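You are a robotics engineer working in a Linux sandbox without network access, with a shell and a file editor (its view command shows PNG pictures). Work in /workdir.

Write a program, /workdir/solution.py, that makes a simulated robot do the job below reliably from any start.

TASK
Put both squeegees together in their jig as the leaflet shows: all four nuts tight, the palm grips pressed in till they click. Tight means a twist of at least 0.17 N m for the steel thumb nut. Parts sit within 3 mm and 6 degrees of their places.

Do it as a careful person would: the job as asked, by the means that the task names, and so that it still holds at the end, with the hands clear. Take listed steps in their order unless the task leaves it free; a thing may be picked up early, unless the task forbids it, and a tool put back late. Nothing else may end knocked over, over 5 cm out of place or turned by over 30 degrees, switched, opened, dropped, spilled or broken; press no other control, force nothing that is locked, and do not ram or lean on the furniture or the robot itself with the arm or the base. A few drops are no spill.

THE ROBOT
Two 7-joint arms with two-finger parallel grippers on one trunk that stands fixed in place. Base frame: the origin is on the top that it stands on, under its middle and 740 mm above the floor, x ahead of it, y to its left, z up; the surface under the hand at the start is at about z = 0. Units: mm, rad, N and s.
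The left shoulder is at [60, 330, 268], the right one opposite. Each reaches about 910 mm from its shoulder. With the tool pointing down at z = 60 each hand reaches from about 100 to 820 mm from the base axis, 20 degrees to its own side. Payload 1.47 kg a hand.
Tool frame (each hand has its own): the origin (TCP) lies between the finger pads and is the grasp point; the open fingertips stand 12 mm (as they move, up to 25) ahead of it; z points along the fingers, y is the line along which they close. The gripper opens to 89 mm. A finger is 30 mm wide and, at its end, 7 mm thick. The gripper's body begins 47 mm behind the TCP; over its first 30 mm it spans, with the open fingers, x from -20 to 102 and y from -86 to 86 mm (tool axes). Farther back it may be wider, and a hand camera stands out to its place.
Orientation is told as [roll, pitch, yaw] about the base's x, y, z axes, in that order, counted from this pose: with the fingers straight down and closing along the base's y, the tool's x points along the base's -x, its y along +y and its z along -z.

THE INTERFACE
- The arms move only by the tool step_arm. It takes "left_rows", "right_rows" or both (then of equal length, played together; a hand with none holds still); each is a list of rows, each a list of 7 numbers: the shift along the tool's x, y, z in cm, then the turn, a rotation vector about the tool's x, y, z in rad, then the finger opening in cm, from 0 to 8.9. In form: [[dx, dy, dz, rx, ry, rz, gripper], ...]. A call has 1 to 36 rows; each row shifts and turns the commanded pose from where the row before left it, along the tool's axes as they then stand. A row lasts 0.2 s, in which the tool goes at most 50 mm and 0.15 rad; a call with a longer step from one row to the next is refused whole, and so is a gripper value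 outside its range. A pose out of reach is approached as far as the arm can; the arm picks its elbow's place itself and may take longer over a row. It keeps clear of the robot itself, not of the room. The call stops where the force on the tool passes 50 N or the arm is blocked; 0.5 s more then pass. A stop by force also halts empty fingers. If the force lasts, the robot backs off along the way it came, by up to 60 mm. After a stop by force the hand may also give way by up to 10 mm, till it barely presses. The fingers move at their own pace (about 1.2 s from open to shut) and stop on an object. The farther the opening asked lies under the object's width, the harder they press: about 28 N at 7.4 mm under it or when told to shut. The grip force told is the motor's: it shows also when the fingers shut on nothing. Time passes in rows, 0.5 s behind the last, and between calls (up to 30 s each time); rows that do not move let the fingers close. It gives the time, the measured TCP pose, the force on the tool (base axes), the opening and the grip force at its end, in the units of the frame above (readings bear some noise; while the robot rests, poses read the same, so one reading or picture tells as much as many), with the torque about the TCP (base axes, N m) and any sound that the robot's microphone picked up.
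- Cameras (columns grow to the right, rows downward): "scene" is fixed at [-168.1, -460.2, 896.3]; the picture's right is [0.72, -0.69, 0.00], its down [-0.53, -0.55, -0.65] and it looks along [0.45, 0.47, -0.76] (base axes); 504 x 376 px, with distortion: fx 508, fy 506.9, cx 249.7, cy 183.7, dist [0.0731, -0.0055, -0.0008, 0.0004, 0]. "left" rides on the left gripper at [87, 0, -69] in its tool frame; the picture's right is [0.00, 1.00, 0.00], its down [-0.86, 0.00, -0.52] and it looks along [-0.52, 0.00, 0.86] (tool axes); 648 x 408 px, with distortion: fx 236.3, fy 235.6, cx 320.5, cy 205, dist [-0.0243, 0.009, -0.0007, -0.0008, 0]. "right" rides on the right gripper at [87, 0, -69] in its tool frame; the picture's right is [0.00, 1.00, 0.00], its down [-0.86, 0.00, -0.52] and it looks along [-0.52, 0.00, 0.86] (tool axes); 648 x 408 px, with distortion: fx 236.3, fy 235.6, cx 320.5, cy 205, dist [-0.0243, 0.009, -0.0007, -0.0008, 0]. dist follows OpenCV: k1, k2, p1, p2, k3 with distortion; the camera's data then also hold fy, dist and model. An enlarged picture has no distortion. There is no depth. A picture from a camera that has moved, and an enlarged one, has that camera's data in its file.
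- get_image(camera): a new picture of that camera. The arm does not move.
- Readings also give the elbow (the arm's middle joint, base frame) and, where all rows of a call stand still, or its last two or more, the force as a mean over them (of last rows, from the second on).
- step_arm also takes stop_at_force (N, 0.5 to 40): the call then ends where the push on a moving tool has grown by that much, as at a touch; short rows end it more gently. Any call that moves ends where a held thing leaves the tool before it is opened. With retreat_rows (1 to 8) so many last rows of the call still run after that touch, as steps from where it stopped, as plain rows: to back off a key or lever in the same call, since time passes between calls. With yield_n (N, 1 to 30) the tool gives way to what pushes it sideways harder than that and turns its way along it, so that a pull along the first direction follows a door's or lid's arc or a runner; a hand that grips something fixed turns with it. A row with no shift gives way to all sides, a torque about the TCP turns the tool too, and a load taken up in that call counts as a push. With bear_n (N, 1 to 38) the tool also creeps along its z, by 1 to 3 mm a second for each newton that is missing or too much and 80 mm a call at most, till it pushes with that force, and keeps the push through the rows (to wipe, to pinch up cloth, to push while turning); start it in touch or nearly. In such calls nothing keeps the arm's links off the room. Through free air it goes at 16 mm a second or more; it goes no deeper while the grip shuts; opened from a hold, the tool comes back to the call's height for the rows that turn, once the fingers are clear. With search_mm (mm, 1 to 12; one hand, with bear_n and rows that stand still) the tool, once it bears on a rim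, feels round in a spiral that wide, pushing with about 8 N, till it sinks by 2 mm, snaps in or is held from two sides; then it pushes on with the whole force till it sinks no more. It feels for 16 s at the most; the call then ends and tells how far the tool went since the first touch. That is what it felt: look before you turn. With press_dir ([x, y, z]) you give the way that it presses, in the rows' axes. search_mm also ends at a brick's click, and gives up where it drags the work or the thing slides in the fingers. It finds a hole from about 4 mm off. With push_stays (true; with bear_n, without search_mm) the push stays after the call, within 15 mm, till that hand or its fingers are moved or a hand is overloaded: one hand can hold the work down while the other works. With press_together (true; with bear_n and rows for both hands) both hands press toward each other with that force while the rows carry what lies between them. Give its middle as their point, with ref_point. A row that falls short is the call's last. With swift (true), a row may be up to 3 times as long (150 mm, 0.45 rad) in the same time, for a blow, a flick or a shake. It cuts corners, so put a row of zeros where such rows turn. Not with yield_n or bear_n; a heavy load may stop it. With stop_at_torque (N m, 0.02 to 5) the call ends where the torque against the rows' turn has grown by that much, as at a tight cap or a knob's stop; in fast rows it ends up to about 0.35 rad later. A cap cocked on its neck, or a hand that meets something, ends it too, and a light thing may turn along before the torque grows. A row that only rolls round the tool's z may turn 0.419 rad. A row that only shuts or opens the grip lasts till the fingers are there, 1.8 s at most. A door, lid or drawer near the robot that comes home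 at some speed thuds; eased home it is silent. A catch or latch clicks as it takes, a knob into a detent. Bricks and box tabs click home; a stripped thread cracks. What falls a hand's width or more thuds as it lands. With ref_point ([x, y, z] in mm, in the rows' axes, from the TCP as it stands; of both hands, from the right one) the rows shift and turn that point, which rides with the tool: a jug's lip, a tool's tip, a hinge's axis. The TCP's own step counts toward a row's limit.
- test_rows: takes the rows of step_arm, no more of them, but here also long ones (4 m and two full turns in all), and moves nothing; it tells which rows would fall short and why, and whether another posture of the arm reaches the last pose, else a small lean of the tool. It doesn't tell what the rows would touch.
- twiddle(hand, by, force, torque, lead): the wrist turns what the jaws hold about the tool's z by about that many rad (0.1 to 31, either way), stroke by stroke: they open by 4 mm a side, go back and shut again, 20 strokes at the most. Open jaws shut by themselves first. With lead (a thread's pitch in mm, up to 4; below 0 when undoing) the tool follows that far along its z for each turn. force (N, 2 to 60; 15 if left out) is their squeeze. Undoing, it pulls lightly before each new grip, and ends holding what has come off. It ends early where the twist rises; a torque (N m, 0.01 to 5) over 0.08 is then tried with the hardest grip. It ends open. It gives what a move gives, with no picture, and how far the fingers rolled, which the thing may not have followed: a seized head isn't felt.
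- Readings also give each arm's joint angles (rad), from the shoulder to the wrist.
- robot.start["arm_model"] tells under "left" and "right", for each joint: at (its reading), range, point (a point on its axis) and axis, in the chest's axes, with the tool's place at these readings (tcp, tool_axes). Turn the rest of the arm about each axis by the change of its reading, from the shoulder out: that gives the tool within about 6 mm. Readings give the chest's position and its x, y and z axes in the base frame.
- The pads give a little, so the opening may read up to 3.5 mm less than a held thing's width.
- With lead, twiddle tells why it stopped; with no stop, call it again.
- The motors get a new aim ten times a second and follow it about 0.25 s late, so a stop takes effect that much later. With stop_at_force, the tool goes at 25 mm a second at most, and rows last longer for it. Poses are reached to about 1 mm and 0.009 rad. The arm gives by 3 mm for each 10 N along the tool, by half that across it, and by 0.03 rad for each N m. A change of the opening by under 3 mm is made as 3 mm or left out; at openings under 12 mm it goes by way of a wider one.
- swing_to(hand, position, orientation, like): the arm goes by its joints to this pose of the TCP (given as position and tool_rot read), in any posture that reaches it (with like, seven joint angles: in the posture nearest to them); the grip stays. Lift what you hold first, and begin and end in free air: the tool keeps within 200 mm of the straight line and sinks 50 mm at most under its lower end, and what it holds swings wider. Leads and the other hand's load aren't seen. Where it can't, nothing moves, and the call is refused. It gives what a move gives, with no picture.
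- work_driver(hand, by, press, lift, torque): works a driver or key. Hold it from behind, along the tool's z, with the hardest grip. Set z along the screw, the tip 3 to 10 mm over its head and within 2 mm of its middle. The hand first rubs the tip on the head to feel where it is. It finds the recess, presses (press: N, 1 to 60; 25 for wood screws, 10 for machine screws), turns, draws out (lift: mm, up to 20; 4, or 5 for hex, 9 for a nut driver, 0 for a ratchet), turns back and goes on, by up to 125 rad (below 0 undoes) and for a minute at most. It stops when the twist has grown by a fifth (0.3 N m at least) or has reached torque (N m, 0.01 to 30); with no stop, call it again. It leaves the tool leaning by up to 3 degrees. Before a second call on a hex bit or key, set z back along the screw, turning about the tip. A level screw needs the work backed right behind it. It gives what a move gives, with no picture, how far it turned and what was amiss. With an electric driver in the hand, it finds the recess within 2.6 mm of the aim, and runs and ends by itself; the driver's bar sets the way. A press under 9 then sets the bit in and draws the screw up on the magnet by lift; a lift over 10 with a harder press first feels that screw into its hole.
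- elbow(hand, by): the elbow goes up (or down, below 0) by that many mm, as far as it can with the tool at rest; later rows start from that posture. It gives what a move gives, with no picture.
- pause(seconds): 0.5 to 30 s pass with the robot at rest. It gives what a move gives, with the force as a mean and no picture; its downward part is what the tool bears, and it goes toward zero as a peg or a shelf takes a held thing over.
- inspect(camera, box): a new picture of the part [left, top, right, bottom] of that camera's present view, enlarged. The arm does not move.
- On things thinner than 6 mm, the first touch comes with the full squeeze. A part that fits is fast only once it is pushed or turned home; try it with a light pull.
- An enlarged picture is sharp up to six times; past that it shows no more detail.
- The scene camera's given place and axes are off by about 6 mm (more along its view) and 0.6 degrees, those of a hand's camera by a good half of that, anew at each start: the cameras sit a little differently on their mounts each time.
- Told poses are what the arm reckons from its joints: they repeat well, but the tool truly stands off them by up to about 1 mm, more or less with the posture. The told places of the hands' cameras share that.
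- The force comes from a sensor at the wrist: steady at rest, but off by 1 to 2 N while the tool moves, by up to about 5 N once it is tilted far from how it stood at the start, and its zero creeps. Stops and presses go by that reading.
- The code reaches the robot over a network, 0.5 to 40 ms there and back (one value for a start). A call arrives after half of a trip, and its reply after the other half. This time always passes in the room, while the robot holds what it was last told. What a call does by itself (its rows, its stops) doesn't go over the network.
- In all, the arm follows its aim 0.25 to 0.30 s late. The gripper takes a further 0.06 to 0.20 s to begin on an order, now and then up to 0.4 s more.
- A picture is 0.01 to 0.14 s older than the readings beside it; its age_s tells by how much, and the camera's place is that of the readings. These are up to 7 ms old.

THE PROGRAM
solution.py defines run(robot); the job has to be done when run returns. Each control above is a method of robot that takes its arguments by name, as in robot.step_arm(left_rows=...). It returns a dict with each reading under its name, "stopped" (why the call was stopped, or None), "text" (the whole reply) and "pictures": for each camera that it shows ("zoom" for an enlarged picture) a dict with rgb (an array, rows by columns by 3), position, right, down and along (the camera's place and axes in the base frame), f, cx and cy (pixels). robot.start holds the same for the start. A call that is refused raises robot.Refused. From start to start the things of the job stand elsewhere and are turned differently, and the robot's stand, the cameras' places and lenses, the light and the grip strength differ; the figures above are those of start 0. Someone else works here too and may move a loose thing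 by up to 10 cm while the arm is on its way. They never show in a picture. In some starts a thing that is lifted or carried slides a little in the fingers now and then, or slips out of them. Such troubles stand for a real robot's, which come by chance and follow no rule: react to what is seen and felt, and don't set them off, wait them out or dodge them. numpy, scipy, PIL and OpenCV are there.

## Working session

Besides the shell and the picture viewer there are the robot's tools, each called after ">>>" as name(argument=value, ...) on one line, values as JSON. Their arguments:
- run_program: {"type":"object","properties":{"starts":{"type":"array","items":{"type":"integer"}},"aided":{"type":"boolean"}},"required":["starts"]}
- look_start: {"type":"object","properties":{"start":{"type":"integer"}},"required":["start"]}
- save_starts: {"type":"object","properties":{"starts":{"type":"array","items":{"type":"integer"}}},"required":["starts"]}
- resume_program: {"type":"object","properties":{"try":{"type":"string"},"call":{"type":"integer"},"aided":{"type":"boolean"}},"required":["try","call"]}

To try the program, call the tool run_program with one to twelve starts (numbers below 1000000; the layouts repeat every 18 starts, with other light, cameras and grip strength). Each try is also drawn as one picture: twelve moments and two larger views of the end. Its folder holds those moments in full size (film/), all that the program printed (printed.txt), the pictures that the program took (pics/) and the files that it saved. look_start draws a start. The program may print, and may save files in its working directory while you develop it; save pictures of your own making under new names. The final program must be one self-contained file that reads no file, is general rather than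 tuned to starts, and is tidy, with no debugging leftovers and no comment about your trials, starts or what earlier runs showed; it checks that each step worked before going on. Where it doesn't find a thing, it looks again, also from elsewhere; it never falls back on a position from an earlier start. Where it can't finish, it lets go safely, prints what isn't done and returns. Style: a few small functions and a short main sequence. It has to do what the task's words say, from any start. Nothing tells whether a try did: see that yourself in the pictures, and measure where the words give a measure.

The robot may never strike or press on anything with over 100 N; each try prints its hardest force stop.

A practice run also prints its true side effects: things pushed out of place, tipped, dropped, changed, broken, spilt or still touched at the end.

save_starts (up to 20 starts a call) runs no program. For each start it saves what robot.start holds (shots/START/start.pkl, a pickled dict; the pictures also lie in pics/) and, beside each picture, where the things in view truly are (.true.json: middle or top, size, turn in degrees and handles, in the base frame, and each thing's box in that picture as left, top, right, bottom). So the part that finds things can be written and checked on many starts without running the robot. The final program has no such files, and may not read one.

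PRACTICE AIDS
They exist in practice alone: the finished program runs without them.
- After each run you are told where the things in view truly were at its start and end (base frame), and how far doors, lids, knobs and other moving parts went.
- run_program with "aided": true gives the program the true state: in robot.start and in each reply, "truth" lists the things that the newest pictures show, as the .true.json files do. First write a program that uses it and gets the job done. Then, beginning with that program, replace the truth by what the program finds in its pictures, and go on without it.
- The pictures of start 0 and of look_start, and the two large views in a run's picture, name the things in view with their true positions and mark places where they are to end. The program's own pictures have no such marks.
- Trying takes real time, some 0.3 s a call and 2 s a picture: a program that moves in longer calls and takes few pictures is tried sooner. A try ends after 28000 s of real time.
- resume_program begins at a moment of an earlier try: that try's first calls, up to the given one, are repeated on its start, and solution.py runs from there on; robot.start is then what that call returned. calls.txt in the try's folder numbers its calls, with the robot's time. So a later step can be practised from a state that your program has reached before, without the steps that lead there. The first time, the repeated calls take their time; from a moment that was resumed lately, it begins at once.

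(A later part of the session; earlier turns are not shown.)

>>> run_program(starts=[0,1,3,4,6,7,8,10,13,15,16,17], aided=true)

```text
start 0: the program ran to its end; ended at 1431 s after 1094 calls; force stops 0; side effects: none; picture: runs/023_start0/film.png
truly, at the start (base frame, mm): squeegee jig middle [370.0, -20.0, 12.0], turned -90.0 degrees; long squeegee holder middle [513.0, 352.0, 25.0], turned 69.0 degrees; green squeegee rubber middle [389.0, -315.0, 20.0], turned -90.0 degrees; long clamp strip middle [314.0, 275.0, 19.0], turned -90.0 degrees; short squeegee holder middle [488.0, -315.0, 25.0], turned -90.0 degrees; orange squeegee rubber middle [389.0, 275.0, 20.0], turned -90.0 degrees; short clamp strip middle [314.0, -315.0, 19.0], turned -90.0 degrees; steel thumb nut middle [151.0, 229.0, 9.0], turned -22.0 degrees; steel thumb nut middle [233.0, 362.0, 17.0], turned -22.0 degrees; palm grip middle [234.0, 147.0, 16.0], turned 144.0 degrees; steel thumb nut middle [250.0, -360.0, 17.0], turned -90.0 degrees; steel thumb nut middle [243.0, -459.0, 17.0], turned 104.0 degrees; palm grip middle [250.0, -245.0, 16.0], turned -90.0 degrees; squeegees parts board middle [380.0, -315.0, 8.0], turned -90.0 degrees; squeegees parts board middle [380.0, 275.0, 8.0], turned -90.0 degrees; leaflet middle [662.0, -47.0, 133.0], turned -89.0 degrees
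truly, at the end (base frame, mm): squeegee jig middle [370.0, -20.0, 12.0], turned -90.0 degrees; long squeegee holder middle [439.0, -19.0, 35.0], turned -90.0 degrees; green squeegee rubber middle [406.0, -19.0, 46.0], turned -90.0 degrees; long clamp strip middle [314.0, 275.0, 19.0], turned -90.0 degrees; short squeegee holder middle [318.0, -20.0, 35.0], turned -90.0 degrees; orange squeegee rubber middle [286.0, -19.0, 30.0], turned -90.0 degrees; short clamp strip middle [294.0, -19.0, 38.0], turned -90.0 degrees; steel thumb nut middle [295.0, 22.0, 57.0], turned -49.0 degrees; steel thumb nut middle [249.0, -236.0, 17.0], turned -135.0 degrees; palm grip middle [235.0, 144.0, 16.0], turned 144.0 degrees; steel thumb nut middle [250.0, -360.0, 17.0], turned -90.0 degrees; steel thumb nut middle [295.0, -62.0, 57.0], turned -159.0 degrees; palm grip middle [335.0, -20.0, 48.0], turned -90.0 degrees
Stopped: the green rubber could not be fitted
Stopped: the left arm does not get down far enough
Stopped: the palm grip could not be fitted
Both squeegees are put together.

start 1: the program ran to its end; ended at 1136 s after 898 calls; force stops 0; side effects: none; picture: runs/023_start1/film.png
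truly, at the start (base frame, mm): squeegee jig middle [370.0, 180.0, 12.0], turned -90.0 degrees; long squeegee holder middle [540.0, 504.0, 25.0], turned -143.0 degrees; green squeegee rubber middle [389.0, -115.0, 20.0], turned -90.0 degrees; long clamp strip middle [314.0, 475.0, 19.0], turned -90.0 degrees; short squeegee holder middle [514.0, -215.0, 25.0], turned -2.0 degrees; orange squeegee rubber middle [389.0, 475.0, 20.0], turned -90.0 degrees; short clamp strip middle [314.0, -115.0, 19.0], turned -90.0 degrees; steel thumb nut middle [252.0, 586.0, 17.0], turned -173.0 degrees; steel thumb nut middle [263.0, 441.0, 17.0], turned 53.0 degrees; palm grip middle [183.0, 630.0, 13.0], turned 166.0 degrees; steel thumb nut middle [250.0, -160.0, 17.0], turned -90.0 degrees; steel thumb nut middle [61.0, -202.0, 9.0], turned -43.0 degrees; palm grip middle [261.0, -83.0, 16.0], turned 66.0 degrees; leaflet middle [660.0, 181.0, 133.0], turned -91.0 degrees; squeegees parts board middle [380.0, -115.0, 8.0], turned -90.0 degrees
truly, at the end (base frame, mm): squeegee jig middle [370.0, 180.0, 12.0], turned -90.0 degrees; long squeegee holder middle [440.0, 180.0, 35.0], turned -90.0 degrees; green squeegee rubber middle [375.0, 199.0, 34.0], turned -90.0 degrees; long clamp strip middle [314.0, 475.0, 19.0], turned -90.0 degrees; short squeegee holder middle [318.0, 180.0, 35.0], turned -90.0 degrees; orange squeegee rubber middle [285.0, 179.0, 30.0], turned -91.0 degrees; short clamp strip middle [294.0, 181.0, 38.0], turned -90.0 degrees; steel thumb nut middle [294.0, 222.0, 57.0], turned 102.0 degrees; steel thumb nut middle [294.0, 138.0, 57.0], turned -12.0 degrees; palm grip middle [185.0, 630.0, 13.0], turned 164.0 degrees; steel thumb nut middle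 [250.0, -160.0, 17.0], turned -90.0 degrees; steel thumb nut middle [61.0, -202.0, 9.0], turned -43.0 degrees; palm grip middle [457.0, 180.0, 48.0], turned 90.0 degrees; squeegees parts board middle [380.0, 475.0, 8.0], turned -90.0 degrees
Stopped: the green rubber could not be fitted
Stopped: the palm grip could not be fitted
Both squeegees are put together.

start 3: the program ran to its end; ended at 2249 s after 1696 calls; force stops 0; side effects: sq long nut on the floor; picture: runs/023_start3/film.png
truly, at the start (base frame, mm): squeegee jig middle [370.0, -120.0, 12.0], turned -90.0 degrees; long squeegee holder middle [532.0, 241.0, 25.0], turned 24.0 degrees; green squeegee rubber middle [389.0, -415.0, 20.0], turned -90.0 degrees; long clamp strip middle [306.0, 170.0, 19.0], turned -91.0 degrees; short squeegee holder middle [541.0, -498.0, 25.0], turned -91.0 degrees; orange squeegee rubber middle [381.0, 169.0, 20.0], turned -91.0 degrees; short clamp strip middle [314.0, -415.0, 19.0], turned -90.0 degrees; steel thumb nut middle [214.0, 262.0, 17.0], turned 85.0 degrees; steel thumb nut middle [206.0, 169.0, 17.0], turned -64.0 degrees; palm grip middle [177.0, 92.0, 8.0], turned -85.0 degrees; steel thumb nut middle [272.0, -461.0, 17.0], turned 177.0 degrees; steel thumb nut middle [217.0, -517.0, 17.0], turned 28.0 degrees; palm grip middle [255.0, -365.0, 16.0], turned 81.0 degrees; leaflet middle [655.0, -120.0, 133.0], turned -90.0 degrees; squeegees parts board middle [372.0, 170.0, 8.0], turned -91.0 degrees
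truly, at the end (base frame, mm): squeegee jig middle [370.0, -120.0, 12.0], turned -90.0 degrees; long squeegee holder middle [440.0, -133.0, 38.0], turned -90.0 degrees; green squeegee rubber middle [408.0, -133.0, 32.0], turned -90.0 degrees; long clamp strip middle [417.0, -132.0, 41.0], turned -90.0 degrees; short squeegee holder middle [318.0, -121.0, 35.0], turned -90.0 degrees; orange squeegee rubber middle [286.0, -120.0, 30.0], turned -90.0 degrees; short clamp strip middle [294.0, -121.0, 38.0], turned 90.0 degrees; steel thumb nut middle [416.0, -192.0, 61.0], turned 125.0 degrees; steel thumb nut middle [-270.0, 607.0, -731.0], turned -47.0 degrees; palm grip middle [457.0, -132.0, 51.0], turned -90.0 degrees; steel thumb nut middle [295.0, -79.0, 57.0], turned -82.0 degrees; steel thumb nut middle [416.0, -72.0, 58.0], turned 104.0 degrees; palm grip middle [335.0, -121.0, 48.0], turned 90.0 degrees; squeegees parts board middle [380.0, -415.0, 8.0], turned -90.0 degrees
Stopped: no thumb nut is to be seen
Stopped: the palm grip could not be fitted
Both squeegees are put together.

start 4: the program ran to its end; ended at 1394 s after 1197 calls; force stops 0; side effects: none; picture: runs/023_start4/film.png
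truly, at the start (base frame, mm): squeegee jig middle [370.0, -70.0, 12.0], turned -90.0 degrees; long squeegee holder middle [553.0, 284.0, 25.0], turned -33.0 degrees; green squeegee rubber middle [389.0, -365.0, 20.0], turned -90.0 degrees; long clamp strip middle [314.0, 225.0, 19.0], turned -90.0 degrees; short squeegee holder middle [546.0, -443.0, 25.0], turned 6.0 degrees; orange squeegee rubber middle [389.0, 225.0, 20.0], turned -90.0 degrees; short clamp strip middle [314.0, -365.0, 19.0], turned -90.0 degrees; steel thumb nut middle [232.0, 342.0, 17.0], turned 62.0 degrees; steel thumb nut middle [114.0, 212.0, 9.0], turned -97.0 degrees; palm grip middle [204.0, 168.0, 15.0], turned 21.0 degrees; steel thumb nut middle [260.0, -371.0, 17.0], turned -115.0 degrees; steel thumb nut middle [234.0, -484.0, 17.0], turned -166.0 degrees; palm grip middle [250.0, -295.0, 16.0], turned -90.0 degrees; squeegees parts board middle [380.0, 225.0, 8.0], turned -90.0 degrees; squeegees parts board middle [380.0, -365.0, 8.0], turned -90.0 degrees; leaflet middle [661.0, -69.0, 133.0], turned -91.0 degrees
truly, at the end (base frame, mm): squeegee jig middle [370.0, -70.0, 12.0], turned -90.0 degrees; long squeegee holder middle [440.0, -70.0, 35.0], turned -90.0 degrees; green squeegee rubber middle [408.0, -69.0, 30.0], turned -90.0 degrees; long clamp strip middle [417.0, -70.0, 38.0], turned -90.0 degrees; short squeegee holder middle [318.0, -70.0, 35.0], turned -90.0 degrees; orange squeegee rubber middle [286.0, -71.0, 30.0], turned -90.0 degrees; short clamp strip middle [294.0, -70.0, 38.0], turned 90.0 degrees; steel thumb nut middle [295.0, -112.0, 57.0], turned -23.0 degrees; steel thumb nut middle [295.0, -28.0, 57.0], turned -78.0 degrees; palm grip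 middle [457.0, -70.0, 48.0], turned 90.0 degrees; steel thumb nut middle [417.0, -10.0, 57.0], turned 85.0 degrees; steel thumb nut middle [417.0, -130.0, 57.0], turned -82.0 degrees; palm grip middle [335.0, -70.0, 48.0], turned -90.0 degrees; squeegees parts board middle [380.0, -365.0, 8.0], turned -90.0 degrees
Both squeegees are put together.

start 6: the program ran to its end; ended at 1102 s after 864 calls; force stops 0; side effects: none; picture: runs/023_start6/film.png
truly, at the start (base frame, mm): squeegee jig middle [370.0, -20.0, 12.0], turned -90.0 degrees; long squeegee holder middle [475.0, 305.0, 25.0], turned -88.0 degrees; green squeegee rubber middle [389.0, -315.0, 20.0], turned -90.0 degrees; long clamp strip middle [302.0, 300.0, 19.0], turned -88.0 degrees; short squeegee holder middle [501.0, -398.0, 25.0], turned 67.0 degrees; orange squeegee rubber middle [377.0, 302.0, 20.0], turned -88.0 degrees; short clamp strip middle [314.0, -315.0, 19.0], turned -90.0 degrees; steel thumb nut middle [72.0, 224.0, 9.0], turned 167.0 degrees; steel thumb nut middle [205.0, 353.0, 17.0], turned -126.0 degrees; palm grip middle [215.0, 200.0, 16.0], turned -3.0 degrees; steel thumb nut middle [247.0, -341.0, 17.0], turned -25.0 degrees; steel thumb nut middle [217.0, -423.0, 17.0], turned -113.0 degrees; palm grip middle [250.0, -245.0, 16.0], turned -90.0 degrees; squeegees parts board middle [368.0, 302.0, 8.0], turned -88.0 degrees; leaflet middle [655.0, -20.0, 133.0], turned -90.0 degrees; squeegees parts board middle [380.0, -315.0, 8.0], turned -90.0 degrees
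truly, at the end (base frame, mm): squeegee jig middle [370.0, -20.0, 12.0], turned -90.0 degrees; long squeegee holder middle [439.0, -19.0, 35.0], turned -90.0 degrees; green squeegee rubber middle [408.0, -19.0, 30.0], turned -90.0 degrees; long clamp strip middle [416.0, -20.0, 38.0], turned -90.0 degrees; short squeegee holder middle [318.0, -19.0, 35.0], turned -90.0 degrees; orange squeegee rubber middle [235.0, 4.0, 17.0], turned -90.0 degrees; short clamp strip middle [314.0, -315.0, 19.0], turned -90.0 degrees; steel thumb nut middle [72.0, 224.0, 9.0], turned 167.0 degrees; steel thumb nut middle [416.0, 41.0, 57.0], turned 168.0 degrees; palm grip middle [212.0, 199.0, 16.0], turned -1.0 degrees; steel thumb nut middle [416.0, -79.0, 57.0], turned -3.0 degrees; steel thumb nut middle [217.0, -423.0, 17.0], turned -113.0 degrees; palm grip middle [335.0, -19.0, 48.0], turned -90.0 degrees
Stopped: the orange rubber could not be fitted
Stopped: the palm grip could not be fitted
Both squeegees are put together.

start 7: the program ran to its end; ended at 1013 s after 981 calls; force stops 0; side effects: none; picture: runs/023_start7/film.png
truly, at the start (base frame, mm): squeegee jig middle [320.0, -70.0, 12.0], turned -90.0 degrees; long squeegee holder middle [495.0, 273.0, 25.0], turned -174.0 degrees; green squeegee rubber middle [339.0, -365.0, 20.0], turned -90.0 degrees; long clamp strip middle [264.0, 225.0, 19.0], turned -90.0 degrees; short squeegee holder middle [501.0, -415.0, 25.0], turned 124.0 degrees; orange squeegee rubber middle [339.0, 225.0, 20.0], turned -90.0 degrees; short clamp strip middle [264.0, -365.0, 19.0], turned -90.0 degrees; steel thumb nut middle [176.0, 290.0, 17.0], turned 2.0 degrees; steel thumb nut middle [165.0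, 366.0, 17.0], turned -90.0 degrees; palm grip middle [150.0, 113.0, 14.0], turned 120.0 degrees; steel thumb nut middle [216.0, -388.0, 17.0], turned 49.0 degrees; palm grip middle [203.0, -311.0, 16.0], turned 101.0 degrees; leaflet middle [605.0, -70.0, 133.0], turned -90.0 degrees; squeegees parts board middle [330.0, -365.0, 8.0], turned -90.0 degrees; squeegees parts board middle [330.0, 225.0, 8.0], turned -90.0 degrees
truly, at the end (base frame, mm): squeegee jig middle [320.0, -70.0, 12.0], turned -90.0 degrees; long squeegee holder middle [472.0, -96.0, 29.0], turned -87.0 degrees; green squeegee rubber middle [339.0, -365.0, 20.0], turned -90.0 degrees; long clamp strip middle [264.0, 225.0, 19.0], turned -90.0 degrees; short squeegee holder middle [268.0, -70.0, 35.0], turned -90.0 degrees; orange squeegee rubber middle [236.0, -71.0, 30.0], turned -90.0 degrees; short clamp strip middle [245.0, -70.0, 38.0], turned 90.0 degrees; steel thumb nut middle [245.0, -112.0, 57.0], turned -42.0 degrees; steel thumb nut middle [165.0, 366.0, 17.0], turned -90.0 degrees; palm grip middle [150.0, 113.0, 14.0], turned 120.0 degrees; steel thumb nut middle [245.0, -28.0, 57.0], turned 151.0 degrees; steel thumb nut middle [36.0, -459.0, 9.0], turned 141.0 degrees; palm grip middle [285.0, -70.0, 48.0], turned 90.0 degrees; squeegees parts board middle [330.0, -365.0, 8.0], turned -90.0 degrees
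Stopped: no long holder is to be seen
Both squeegees are put together.

start 8: the program ran to its end; ended at 1764 s after 1733 calls; force stops 0; side effects: none; picture: runs/023_start8/film.png
truly, at the start (base frame, mm): squeegee jig middle [258.0, -74.0, 12.0], turned 83.0 degrees; long squeegee holder middle [438.0, 225.0, 25.0], turned -90.0 degrees; green squeegee rubber middle [339.0, -365.0, 20.0], turned -90.0 degrees; long clamp strip middle [264.0, 225.0, 19.0], turned -90.0 degrees; short squeegee holder middle [438.0, -365.0, 25.0], turned -90.0 degrees; orange squeegee rubber middle [339.0, 225.0, 20.0], turned -90.0 degrees; short clamp strip middle [264.0, -365.0, 19.0], turned -90.0 degrees; palm grip middle [242.0, 369.0, 16.0], turned -178.0 degrees; steel thumb nut middle [210.0, -374.0, 17.0], turned 51.0 degrees; steel thumb nut middle [72.0, -431.0, 9.0], turned 53.0 degrees; palm grip middle [200.0, -295.0, 16.0], turned -90.0 degrees; leaflet middle [605.0, -70.0, 133.0], turned -90.0 degrees; squeegees parts board middle [330.0, 225.0, 8.0], turned -90.0 degrees; squeegees parts board middle [330.0, -365.0, 8.0], turned -90.0 degrees
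truly, at the end (base frame, mm): squeegee jig middle [258.0, -74.0, 12.0], turned 83.0 degrees; long squeegee holder middle [189.0, -66.0, 35.0], turned 84.0 degrees; green squeegee rubber middle [221.0, -69.0, 30.0], turned 84.0 degrees; long clamp strip middle [213.0, -69.0, 38.0], turned -96.0 degrees; short squeegee holder middle [310.0, -79.0, 35.0], turned 83.0 degrees; orange squeegee rubber middle [342.0, -82.0, 30.0], turned 83.0 degrees; short clamp strip middle [333.0, -81.0, 38.0], turned 83.0 degrees; steel thumb nut middle [328.0, -124.0, 57.0], turned -51.0 degrees; steel thumb nut middle [338.0, -40.0, 57.0], turned -144.0 degrees; palm grip middle [255.0, 123.0, 16.0], turned -175.0 degrees; steel thumb nut middle [206.0, -128.0, 57.0], turned 68.0 degrees; steel thumb nut middle [219.0, -9.0, 57.0], turned -138.0 degrees; palm grip middle [172.0, -64.0, 48.0], turned -97.0 degrees; squeegees parts board middle [330.0, -365.0, 8.0], turned -90.0 degrees
Stopped: the palm grip could not be fitted
Both squeegees are put together.

start 10: the program ran to its end; ended at 1203 s after 1077 calls; force stops 0; side effects: none; picture: runs/023_start10/film.png
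truly, at the start (base frame, mm): squeegee jig middle [370.0, -120.0, 12.0], turned -90.0 degrees; long squeegee holder middle [504.0, 217.0, 25.0], turned 73.0 degrees; green squeegee rubber middle [389.0, -415.0, 20.0], turned -90.0 degrees; long clamp strip middle [314.0, 175.0, 19.0], turned -90.0 degrees; short squeegee holder middle [515.0, -466.0, 25.0], turned 34.0 degrees; orange squeegee rubber middle [389.0, 175.0, 20.0], turned -90.0 degrees; short clamp strip middle [314.0, -415.0, 19.0], turned -90.0 degrees; steel thumb nut middle [213.0, 182.0, 17.0], turned -122.0 degrees; steel thumb nut middle [149.0, 209.0, 9.0], turned 94.0 degrees; palm grip middle [185.0, 106.0, 12.0], turned -119.0 degrees; steel thumb nut middle [250.0, -460.0, 17.0], turned -90.0 degrees; steel thumb nut middle [162.0, -553.0, 9.0], turned -44.0 degrees; palm grip middle [246.0, -374.0, 16.0], turned -145.0 degrees; squeegees parts board middle [380.0, 175.0, 8.0], turned -90.0 degrees; leaflet middle [655.0, -120.0, 133.0], turned -90.0 degrees; squeegees parts board middle [380.0, -415.0, 8.0], turned -90.0 degrees
truly, at the end (base frame, mm): squeegee jig middle [370.0, -120.0, 12.0], turned -90.0 degrees; long squeegee holder middle [440.0, -120.0, 35.0], turned -90.0 degrees; green squeegee rubber middle [407.0, -120.0, 30.0], turned -89.0 degrees; long clamp strip middle [416.0, -120.0, 38.0], turned -90.0 degrees; short squeegee holder middle [318.0, -119.0, 35.0], turned -90.0 degrees; orange squeegee rubber middle [273.0, -119.0, 38.0], turned -90.0 degrees; short clamp strip middle [314.0, -415.0, 19.0], turned -90.0 degrees; steel thumb nut middle [416.0, -60.0, 57.0], turned 122.0 degrees; steel thumb nut middle [149.0, 209.0, 9.0], turned 94.0 degrees; palm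 grip middle [101.0, 117.0, 8.0], turned -127.0 degrees; steel thumb nut middle [250.0, -460.0, 17.0], turned -90.0 degrees; steel thumb nut middle [416.0, -180.0, 57.0], turned 56.0 degrees; palm grip middle [335.0, -119.0, 48.0], turned -90.0 degrees; squeegees parts board middle [380.0, -415.0, 8.0], turned -90.0 degrees
Stopped: no orange rubber is to be seen
Stopped: the palm grip could not be fitted
Both squeegees are put together.

start 13: the program ran to its end; ended at 1251 s after 1552 calls; force stops 0; side effects: none; picture: runs/023_start13/film.png
truly, at the start (base frame, mm): squeegee jig middle [370.0, -20.0, 12.0], turned -90.0 degrees; long squeegee holder middle [541.0, 345.0, 25.0], turned 149.0 degrees; green squeegee rubber middle [389.0, -315.0, 20.0], turned -90.0 degrees; long clamp strip middle [314.0, 275.0, 19.0], turned -90.0 degrees; short squeegee holder middle [538.0, -369.0, 25.0], turned 126.0 degrees; orange squeegee rubber middle [389.0, 275.0, 20.0], turned -90.0 degrees; short clamp strip middle [314.0, -315.0, 19.0], turned -90.0 degrees; steel thumb nut middle [137.0, 387.0, 9.0], turned -105.0 degrees; steel thumb nut middle [271.0, 280.0, 17.0], turned -4.0 degrees; palm grip middle [227.0, 151.0, 16.0], turned -76.0 degrees; steel thumb nut middle [250.0, -360.0, 17.0], turned -90.0 degrees; steel thumb nut middle [128.0, -401.0, 9.0], turned -91.0 degrees; palm grip middle [250.0, -245.0, 16.0], turned -90.0 degrees; squeegees parts board middle [380.0, -315.0, 8.0], turned -90.0 degrees; squeegees parts board middle [380.0, 275.0, 8.0], turned -90.0 degrees; leaflet middle [659.0, -29.0, 133.0], turned -90.0 degrees
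truly, at the end (base frame, mm): squeegee jig middle [370.0, -20.0, 12.0], turned -90.0 degrees; long squeegee holder middle [440.0, -19.0, 35.0], turned -90.0 degrees; green squeegee rubber middle [407.0, -19.0, 30.0], turned -90.0 degrees; long clamp strip middle [416.0, -19.0, 38.0], turned -90.0 degrees; short squeegee holder middle [318.0, -19.0, 35.0], turned -90.0 degrees; orange squeegee rubber middle [286.0, -19.0, 30.0], turned -90.0 degrees; short clamp strip middle [294.0, -20.0, 38.0], turned -89.0 degrees; steel thumb nut middle [137.0, 387.0, 9.0], turned -105.0 degrees; steel thumb nut middle [294.0, -61.0, 57.0], turned -43.0 degrees; palm grip middle [229.0, 152.0, 16.0], turned -76.0 degrees; steel thumb nut middle [250.0, -360.0, 17.0], turned -90.0 degrees; steel thumb nut middle [128.0, -402.0, 9.0], turned -91.0 degrees; palm grip middle [335.0, -19.0, 48.0], turned -90.0 degrees
Stopped: the thumb nut could not be fitted
Stopped: the palm grip could not be fitted
Both squeegees are put together.

start 15: the program ran to its end; ended at 1280 s after 1021 calls; force stops 0; side effects: none; picture: runs/023_start15/film.png
truly, at the start (base frame, mm): squeegee jig middle [320.0, -70.0, 12.0], turned -90.0 degrees; long squeegee holder middle [438.0, 225.0, 25.0], turned -90.0 degrees; green squeegee rubber middle [339.0, -365.0, 20.0], turned -90.0 degrees; long clamp strip middle [264.0, 225.0, 19.0], turned -90.0 degrees; short squeegee holder middle [448.0, -409.0, 25.0], turned -109.0 degrees; orange squeegee rubber middle [339.0, 225.0, 20.0], turned -90.0 degrees; short clamp strip middle [264.0, -365.0, 19.0], turned -90.0 degrees; steel thumb nut middle [163.0, 367.0, 17.0], turned 61.0 degrees; steel thumb nut middle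 [6.0, 224.0, 9.0], turned 9.0 degrees; palm grip middle [156.0, 106.0, 15.0], turned -105.0 degrees; palm grip middle [200.0, -295.0, 16.0], turned -90.0 degrees; leaflet middle [608.0, -58.0, 133.0], turned -89.0 degrees; squeegees parts board middle [330.0, -365.0, 8.0], turned -90.0 degrees; squeegees parts board middle [330.0, 225.0, 8.0], turned -90.0 degrees
truly, at the end (base frame, mm): squeegee jig middle [320.0, -70.0, 12.0], turned -90.0 degrees; long squeegee holder middle [390.0, -70.0, 35.0], turned -90.0 degrees; green squeegee rubber middle [358.0, -70.0, 30.0], turned -90.0 degrees; long clamp strip middle [366.0, -70.0, 38.0], turned -90.0 degrees; short squeegee holder middle [268.0, -70.0, 35.0], turned -90.0 degrees; orange squeegee rubber middle [236.0, -69.0, 30.0], turned -90.0 degrees; short clamp strip middle [245.0, -70.0, 38.0], turned 90.0 degrees; steel thumb nut middle [245.0, -28.0, 57.0], turned -17.0 degrees; steel thumb nut middle [366.0, -130.0, 57.0], turned 73.0 degrees; palm grip middle [285.0, -70.0, 48.0], turned -90.0 degrees; steel thumb nut middle [366.0, -10.0, 57.0], turned 13.0 degrees; steel thumb nut middle [245.0, -112.0, 57.0], turned -88.0 degrees; palm grip middle [407.0, -70.0, 48.0], turned -90.0 degrees; squeegees parts board middle [330.0, -365.0, 8.0], turned -90.0 degrees
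Both squeegees are put together.

start 16: the program ran to its end; ended at 1804 s after 1404 calls; force stops 1, the hardest at 54 N; side effects: none; picture: runs/023_start16/film.png
truly, at the start (base frame, mm): squeegee jig middle [370.0, 280.0, 12.0], turned -90.0 degrees; long squeegee holder middle [494.0, 628.0, 25.0], turned -103.0 degrees; green squeegee rubber middle [389.0, -15.0, 20.0], turned -90.0 degrees; long clamp strip middle [314.0, 575.0, 19.0], turned -90.0 degrees; short squeegee holder middle [488.0, -85.0, 25.0], turned -74.0 degrees; orange squeegee rubber middle [389.0, 575.0, 20.0], turned -90.0 degrees; short clamp strip middle [314.0, -15.0, 19.0], turned -90.0 degrees; steel thumb nut middle [83.0, 520.0, 9.0], turned -147.0 degrees; steel thumb nut middle [70.0, 671.0, 9.0], turned 6.0 degrees; palm grip middle [243.0, 461.0, 16.0], turned 113.0 degrees; steel thumb nut middle [250.0, -60.0, 17.0], turned -90.0 degrees; steel thumb nut middle [116.0, -191.0, 9.0], turned -13.0 degrees; palm grip middle [250.0, 55.0, 16.0], turned -90.0 degrees; squeegees parts board middle [380.0, -15.0, 8.0], turned -90.0 degrees; leaflet middle [655.0, 280.0, 133.0], turned -90.0 degrees
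truly, at the end (base frame, mm): squeegee jig middle [370.0, 280.0, 12.0], turned -90.0 degrees; long squeegee holder middle [440.0, 280.0, 35.0], turned -90.0 degrees; green squeegee rubber middle [408.0, 280.0, 30.0], turned -90.0 degrees; long clamp strip middle [416.0, 280.0, 38.0], turned 90.0 degrees; short squeegee holder middle [318.0, 280.0, 35.0], turned -90.0 degrees; orange squeegee rubber middle [286.0, 280.0, 30.0], turned -90.0 degrees; short clamp strip middle [295.0, 280.0, 38.0], turned -90.0 degrees; steel thumb nut middle [83.0, 520.0, 9.0], turned -147.0 degrees; steel thumb nut middle [416.0, 339.0, 57.0], turned 130.0 degrees; palm grip middle [338.0, 390.0, 31.0], turned 19.0 degrees; steel thumb nut middle [403.0, 496.0, 19.0], turned 138.0 degrees; steel thumb nut middle [116.0, -191.0, 9.0], turned -13.0 degrees; palm grip middle [457.0, 280.0, 48.0], turned -90.0 degrees; squeegees parts board middle [380.0, 575.0, 8.0], turned -90.0 degrees
Stopped: the thumb nut could not be fitted
Stopped: no palm grip is to be seen
Both squeegees are put together.

start 17: the program ran to its end; ended at 1783 s after 1428 calls; force stops 0; side effects: none; picture: runs/023_start17/film.png
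truly, at the start (base frame, mm): squeegee jig middle [290.0, -25.0, 12.0], turned 0.0 degrees; long squeegee holder middle [547.0, 307.0, 25.0], turned -125.0 degrees; green squeegee rubber middle [389.0, -315.0, 20.0], turned -90.0 degrees; long clamp strip middle [314.0, 275.0, 19.0], turned -90.0 degrees; short squeegee holder middle [489.0, -416.0, 25.0], turned -77.0 degrees; orange squeegee rubber middle [389.0, 275.0, 20.0], turned -90.0 degrees; short clamp strip middle [314.0, -315.0, 19.0], turned -90.0 degrees; steel thumb nut middle [255.0, 374.0, 17.0], turned 71.0 degrees; steel thumb nut middle [231.0, 270.0, 17.0], turned 106.0 degrees; palm grip middle [110.0, 171.0, 8.0], turned 34.0 degrees; steel thumb nut middle [250.0, -360.0, 17.0], turned -90.0 degrees; palm grip middle [250.0, -245.0, 16.0], turned -90.0 degrees; squeegees parts board middle [380.0, -315.0, 8.0], turned -90.0 degrees; squeegees parts board middle [380.0, 275.0, 8.0], turned -90.0 degrees; leaflet middle [655.0, -20.0, 133.0], turned -90.0 degrees
truly, at the end (base frame, mm): squeegee jig middle [290.0, -25.0, 12.0], turned 0.0 degrees; long squeegee holder middle [289.0, 45.0, 35.0], turned 0.0 degrees; green squeegee rubber middle [289.0, 7.0, 45.0], turned 5.0 degrees; long clamp strip middle [229.0, 57.0, 48.0], turned 167.0 degrees; short squeegee holder middle [290.0, -69.0, 38.0], turned 1.0 degrees; orange squeegee rubber middle [289.0, -102.0, 30.0], turned 0.0 degrees; short clamp strip middle [273.0, -82.0, 52.0], turned -179.0 degrees; steel thumb nut middle [255.0, 374.0, 17.0], turned 71.0 degrees; steel thumb nut middle [231.0, 270.0, 17.0], turned 106.0 degrees; palm grip middle [290.0, -53.0, 52.0], turned -179.0 degrees; steel thumb nut middle [250.0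, -360.0, 17.0], turned -90.0 degrees; steel thumb nut middle [105.0, -425.0, 9.0], turned -56.0 degrees; palm grip middle [272.0, -20.0, 31.0], turned 5.0 degrees
Stopped: no green rubber is to be seen
Stopped: no short clamp strip is to be seen
Stopped: the palm grip could not be fitted
Both squeegees are put together.
```

```bash
cd /workdir && ls && wc -l src/* && cat mk.sh && cat t_log.py && cat t_drop.py && cat t_opt.py
```

```text
base.py
col.py
dev.py
ds.py
ed.py
errs007.pkl
geo2.py
geo3.py
geo4.py
geo5.py
geo_fit.py
hv.py
kin.py
lint.py
m1.py
m2.py
m3.py
m4.py
m5.py
m6.py
m7.py
mk.sh
mont.py
pics
pl1.py
runs
shots
show_truth.py
sol_017.py
sol_020.py
solution.py
src
src_017
src_020
src_old1
src_old2
start0
t1.py
t_collect.py
t_drop.py
t_log.py
t_mech.py
t_mech2.py
t_opt.py
t_r12.py
t_side.py
t_slip.py
t_util.py
t_way.py
tc.py
ti.py
tj.py
tk.py
tr.py
ts.py
v
   92 src/a_geom.py
  122 src/b_models.py
  212 src/b_search.py
  255 src/b_vision.py
  239 src/c_arm.py
  178 src/d_cell.py
  118 src/e_plan.py
  274 src/f_main.py
 1490 total
#!/bin/sh
cd /workdir && cat src/a_geom.py src/b_vision.py src/b_models.py src/b_search.py src/c_arm.py src/d_cell.py src/e_plan.py src/f_main.py "$@" > solution.py && python -c "import solution"

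import pickle, time, traceback
np.set_printoptions(precision=1,suppress=True,linewidth=200)
LOG=[None]; SPY=[None]; CELL_=[None]; SEATS=[]; RESUME=None; SAVE_ALL=False
def log(*a):
    if LOG[0] is None: LOG[0]=open('log.txt','w')
    print(f'[{SPY[0].n} {SPY[0].t:.0f}s]',*a,file=LOG[0],flush=True)
def show(T):
    l,y=lean_and_yaw(T[:3,:3]); return f"{T[:3,3]} y{np.degrees(y):.1f}"+(f" lean{np.degrees(l[:2])}" if np.abs(l).max()>0.003 else '')+(' INV' if T[2,2]<-0.9 else '')
def showtool(T): return show(T@pose(axes=FINGERS_DOWN))
def delta(T): return f"{T[:3,3]}r{np.degrees(turn_of(T))}"
def overlay(view,items):
    im=view.rgb[:,:,::-1].copy()
    for shape,frame in items:
        p,t,w=shape.seen_from(carry(inv(frame),view.camera[:3,3])); p=carry(frame,p)
        ok=np.ones(len(p),bool) if any(s is shape for s,_ in view.screens) else view.shows(p)
        for u,v in view.project(p[ok]): cv2.circle(im,(int(u*16),int(v*16)),12,(0,0,255),-1,cv2.LINE_AA,4)
    return im
def save(views,items,name):
    if views: cv2.imwrite(f'o{SPY[0].n:04d}_{name.replace(" ","_")}.jpg',np.hstack([overlay(v,items)[:400,:640] for v in views[:2]]))
class Spy:
    def __init__(s,robot): s.r=robot; s.start=robot.start; s.Refused=robot.Refused; s.truth=[]; s.n=0; s.t=0; s.counts=defaultdict(int); s.real=defaultdict(float)
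    def __getattr__(s,name):
        def call(**k):
            s.n+=1; s.counts[name]+=1; t0=time.time(); r=getattr(s.r,name)(**k); s.real[name]+=time.time()-t0; s.t=r.get('t',s.t); s.last=r
            if r.get('pictures'): s.truth=r.get('truth',[])
            extra=' / '.join(l[:170] for l in r['text'].split('\n') if not l.startswith(('left_','right_','chest','t:','truth')) and 'joints allow' not in l)
            if name=='elbow': log('     ~ elbow',k,r[k['hand']+'_joint angles'][:4],r[k['hand']+'_elbow'])
            elif name=='twiddle' or 'bear_n' in k or (r.get('stopped') and 'stop_at_force' not in k) or 'heard' in r['text'] or 'short' in r['text'] and name=='step_arm':
                log('     ~',name,{a:b for a,b in k.items() if 'rows' not in a and a not in('press_dir','hand','lead','torque')},'|',extra.replace('; the commanded pose is now the measured one','').replace('tool went since the first touch','went').replace('it sank and bears again, or is held from two sides','SANK').replace('the twist at the wrist rose to the torque asked for','TORQUE'))
            return r
        return call
def truth(thing):
    w=thing.kind.name.split(); T=[t for t in SPY[0].truth if all(x in t['name'] for x in w)]
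    if not T: return ''
    t=min(T,key=lambda t:np.linalg.norm(thing.middle()-t['centre']))
    return f"| true d{thing.middle()-t['centre']} y{t['yaw']} tilt{t['tilt']}"
def patch(owner,name):
    def deco(f):
        old=getattr(owner,name) if owner else globals()[name]; new=lambda *a,**k:f(old,*a,**k)
        setattr(owner,name,new) if owner else globals().__setitem__(name,new)
    return deco
LOOKS=[[]]; VIEWS={}
@patch(Arm,'view')
def _(old,arm,*a):
    v=old(arm,*a); LOOKS[0]=LOOKS[0][-1:]+[v]
    VIEWS[SPY[0].n]=dict(side=arm.side,tool=arm.tool,mount=arm.mount,width=arm.width,load=arm.load and (ALL.index(arm.load.kind),arm.load.frame)); pickle.dump(VIEWS,open('views.pkl','wb')); return v
@patch(None,'calibrate')
def _(old,shape,frame,views,doubt):
    e,f,s=old(shape,frame,views,doubt); log('calib',len(views),delta(e),show(f),round(s,2)); return e,f,s
@patch(Cell,'survey')
def _(old,cell):
    old(cell); log('survey',[show(l.frame) for l in cell.leaflet],'; '.join(f"{k.name[:8]} "+' '.join(f"{g.score:.2f}" for g in cell.likeliest(k)[:5 if k is NUT else 3 if k is PALM_GRIP else 2]) for k in KINDS))
@patch(Cell,'examine')
def _(old,cell,guess,others):
    t=old(cell,guess,others)
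    log('examine',guess.kind.name,guess.middle().round(),round(guess.score,2),cell.busy.side,'->',t and f"{show(t.frame)} sc {t.score:.2f} {truth(t)}")
    if t is None or SAVE_ALL or guess.score>0.985: save(LOOKS[0],[(t or guess).solid()],'examine')
    return t
@patch(None,'plan')
def _(old,cell,thing,seats):
    n=SPY[0].n; m=old(cell,thing,seats); log(' plan',m.arm.side,f'cost {m.hold.cost:.1f}+{m.pick.cost:.1f}+{m.puts[0].cost:.1f}','from',showtool(m.pick.tool),'to',showtool(m.puts[0].tool),'seat' if m.puts[0].seat else 'ASIDE','calls',SPY[0].n-n); return m
@patch(None,'approach')
def _(old,cell,thing,move):
    try: g=old(cell,thing,move)
    except Trouble: save(LOOKS[0][-1:],[thing.solid()],'pick'); log('  last look',round(LASTFIT[0],2)); raise
    log('  last look',delta(inv(move.pick.frame)@thing.frame),'sc',round(LASTFIT[0],2)); return g
@patch(None,'pick')
def _(old,cell,arm,thing,grasp):
    old(cell,arm,thing,grasp); log('  picked: w',arm.width,'hold off',delta(arm.load.frame@inv(thing.frame)@grasp))
@patch(Arm,'watch_load')
def _(old,arm,view):
    f=arm.load.frame; old(arm,view); d=pose_change(f,arm.load.frame); odd=np.abs(d[:3]).max()>1.5 or np.abs(d[3:]).max()>0.015 or arm.load.score<0.55
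    if odd or np.abs(d[:3]).max()>0.45: log('   in hand',d[:3],np.degrees(d[3:]),round(arm.load.score,2),'SLID' if odd else '')
    if odd or SAVE_ALL: save([view],[(arm.load.kind.shape,arm.tool@arm.load.frame)],'held')
@patch(None,'sight_seat')
def _(old,cell,arm,seat,turn):
    f=seat.base.frame; CUR[0]=(seat,turn)
    try: old(cell,arm,seat,turn)
    except Trouble: log('  sight failed',round(LASTFIT[0],2)); save(LOOKS[0],[seat.base.solid()],'sight'); raise
    log('  sight',delta(inv(f)@seat.base.frame),'sc',round(LASTFIT[0],2),'load sc',round(arm.load.score,2))
    if SAVE_ALL: save(LOOKS[0],[seat.base.solid()],'sight')
LASTFIT=[0,None]; CUR=[None]
@patch(None,'fit')
def _(old,*a,**k):
    r=old(*a,**k); LASTFIT[:]=r[::-1]; return r
def rel(arm):
    if arm.load and CUR[0] and CUR[0][0].kind is arm.load.kind: return 'part vs seat '+delta(inv(CUR[0][0].frame()@CUR[0][1])@arm.tool@arm.load.frame)
    return f'z {arm.tool[2,3]:.1f}'
@patch(Arm,'lower_to')
def _(old,arm,height,**k):
    t=old(arm,height,**k)
    if t or arm.load: log('   lowered',t,f'over goal {arm.tool[2,3]-height:.1f}',rel(arm))
    return t
@patch(Arm,'press')
def _(old,arm,*a,**k):
    z=arm.tool[2,3]; t=old(arm,*a,**k); log('   pressed',f'dz {arm.tool[2,3]-z:.1f}',rel(arm)); return t
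@patch(Arm,'twist')
def _(old,arm,*a,**k):
    p=arm.tool[:3,3]; t=old(arm,*a,**k); log('   twisted',arm.tool[:3,3]-p,arm.tool[:3,3]); return t
@patch(None,'push')
def _(old,cell,arm,seat,point,force):
    ok=old(cell,arm,seat,point,force); log('   push',round(ok,1),'clicks',[a.clicked for a in cell.arms]); return ok
@patch(None,'seen_in_place')
def _(old,cell,seat):
    ok=old(cell,seat); p=Thing(seat.kind,LASTFIT[1],LASTFIT[0]); log('  check',ok,delta(inv(seat.frame())@p.frame),f'sc {p.score:.2f}',truth(p))
    if not ok or SAVE_ALL: save(LOOKS[0],[p.solid()],'check')
    return ok
@patch(None,'recover')
def _(old,cell,thing):
    log('TROUBLE',traceback.format_exc().strip().split('\n')[-1].split('Trouble: ')[-1],'at',showtool(cell.busy.tool)); old(cell,thing)
ALL=KINDS+[LEAFLET]
pack=lambda things:[(ALL.index(t.kind),t.frame,t.score) for t in things]
unpack=lambda rows:[Thing(ALL[k],f,s) for k,f,s in rows]
@patch(Cell,'find')
def _(old,cell,kind,places=()):
    if RESUME and kind is JIG and cell.assembly: return cell.assembly.pop(0)
    pickle.dump(dict(guesses=pack(cell.guesses),leaflet=pack(cell.leaflet),assembly=pack(cell.assembly),surveys=cell.surveys,busy=cell.arms.index(cell.busy),clearings=cell.clearings,
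        arms=[{k:getattr(a,k) for k in('aim','opening','mount')} for a in cell.arms],done=[s.done and cell.assembly.index(s.part) for s in SEATS]),open(f'state{SPY[0].n:04d}.pkl','wb'))
    log('FIND',kind.name); return old(cell,kind,places)
@patch(Seat,'__init__')
def _(old,seat,*a,**k):
    old(seat,*a,**k); SEATS.append(seat)
    if RESUME and len(SEATS)<=len(STATE['done']) and STATE['done'][len(SEATS)-1]: seat.part=STATE['things'][STATE['done'][len(SEATS)-1]]; seat.done=True
    if RESUME and len(SEATS)==1: CELL_[0].assembly=list(STATE['things'])
@patch(None,'fill')
def _(old,cell,*seats):
    if not all(s.done for s in seats): old(cell,*seats)
@patch(Cell,'get_ready')
def _(old,cell):
    CELL_[0]=cell
    if not RESUME: return old(cell)
    STATE['things']=unpack(STATE['assembly']); cell.assembly=list(STATE['things']); cell.guesses=unpack(STATE['guesses']); cell.leaflet=unpack(STATE['leaflet']); cell.surveys=STATE['surveys']; cell.busy=cell.arms[STATE['busy']]; cell.clearings=STATE['clearings']
    for a,d in zip(cell.arms,STATE['arms']): a.__dict__.update(d)
STATE={}
@patch(None,'run')
def _(old,robot):
    t0=time.time(); spy=SPY[0]=Spy(robot)
    if RESUME:
        folder=f'/workdir/runs/{RESUME[0]}'; STATE.update(pickle.load(open(f'{folder}/state{RESUME[1]:04d}.pkl','rb'))); spy.n=RESUME[1]
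        spy.start={**pickle.load(open(f'{folder}/first.pkl','rb')),**{k:v for k,v in robot.start.items() if k not in('pictures','truth')}}
    pickle.dump(dict(spy.start),open('first.pkl','wb'))
    try: old(spy)
    finally: log('END',dict(spy.counts),{k:round(v) for k,v in spy.real.items()},f'real {time.time()-t0:.0f}s cpu {time.process_time():.0f}')
import os
DROP=dict(p=0.7,kinds=None,left=None,seen=defaultdict(int),skip_tight=True); RNG=np.random.default_rng(sum(map(ord,os.getcwd()))*7919+int(time.time()))
@patch(None,'pick')
def _(old,cell,arm,thing,grasp):
    k=thing.kind; done=sum(p.kind is k for p in cell.assembly); DROP['seen'][k.name,done]+=1
    p=DROP['p'].get(k.name.split()[-1],0) if isinstance(DROP['p'],dict) else DROP['p']
    DROP['left']=int(RNG.integers(3,42)) if DROP['seen'][k.name,done]==1 and RNG.random()<p else None
    old(cell,arm,thing,grasp)
@patch(Arm,'send')
def _(old,arm,rows,**o):
    if arm.load and DROP['left'] is not None and arm.opening==0 and not o:
        if DROP['left']<len(rows):
            n=DROP['left']; DROP['left']=None; w=arm.load.kind.hold[2]
            rows=[list(r) for r in (rows+arm.still(2))[:n+3]]
            for r in rows[n:]: r[6]=min(8.9,(w+7)/10)
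            arm.read(arm.robot.step_arm(**{f'{arm.side}_rows':rows})); log('DROPPED',arm.load.kind.name,'row',n,'at',showtool(arm.tool))
            return old(arm,arm.still())
        DROP['left']-=len(rows)
    return old(arm,rows,**o)
@patch(None,'tighten')
def _(old,cell,arm,seat): return True if DROP['skip_tight'] else old(cell,arm,seat)
@patch(None,'seen_in_place')
def _(old,cell,seat): return True if seat.kind is NUT and DROP['skip_tight'] else old(cell,seat)
QUIET=[]
def print(*a,**k):
    if 'file' in k: __builtins__['print'](*a,**k) if isinstance(__builtins__,dict) else __builtins__.print(*a,**k)
    elif str(a[0]).startswith(('Stopped','Both','Not back')): import sys; sys.stdout.write(str(a[0])[:90]+'\n')
    else: log('PRINT',*a)
FAILED=[]; TRIES=6
@patch(None,'fill')
def _(old,cell,*seats):
    seats=[s for s in seats if not any(s.base is b and (k in HOLDERS.values() or s.kind is not PALM_GRIP) for b,k in FAILED)]
    try:
        if seats: old(cell,*seats)
    except Trouble as t:
        log('FAILED',t); print('Stopped: '+str(t))
        for s in seats:
            if s.kind in HOLDERS.values(): s.part=Thing(s.kind,s.frame()); FAILED.append((s.part,s.kind))
            elif not s.kind.small: FAILED.append((s.base,s.kind))
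def not_done(cell): return ''
@patch(None,'recover')
def _(old,cell,thing):
    old(cell,thing)
    if thing.score==LEFT_THERE:
        cell.look(thing,100); w=thing.kind.name.split(); T=[t for t in SPY[0].truth if all(x in t['name'] for x in w)]
        t=min(T,key=lambda t:np.linalg.norm(thing.middle()[:2]-t['centre'][:2]),default=None)
        log('LANDED',thing.kind.name,'left at',thing.middle().round(),'true',t and {k:t[k] for k in('centre','size','yaw','tilt','foot_top_z')})
        if t:
            save(cell.look(Thing(thing.kind,flat([*t['centre'][:2],t['centre'][2]-thing.kind.size[2]/2],np.radians(t['yaw']))),22),[],'landed'); log('LANDEDVIEW',thing.kind.name,t['centre'],t['yaw'],t['tilt'])
DROP['p']={'holder':0.35,'rubber':0.45,'strip':0.45,'nut':0.6,'grip':0.9}
```

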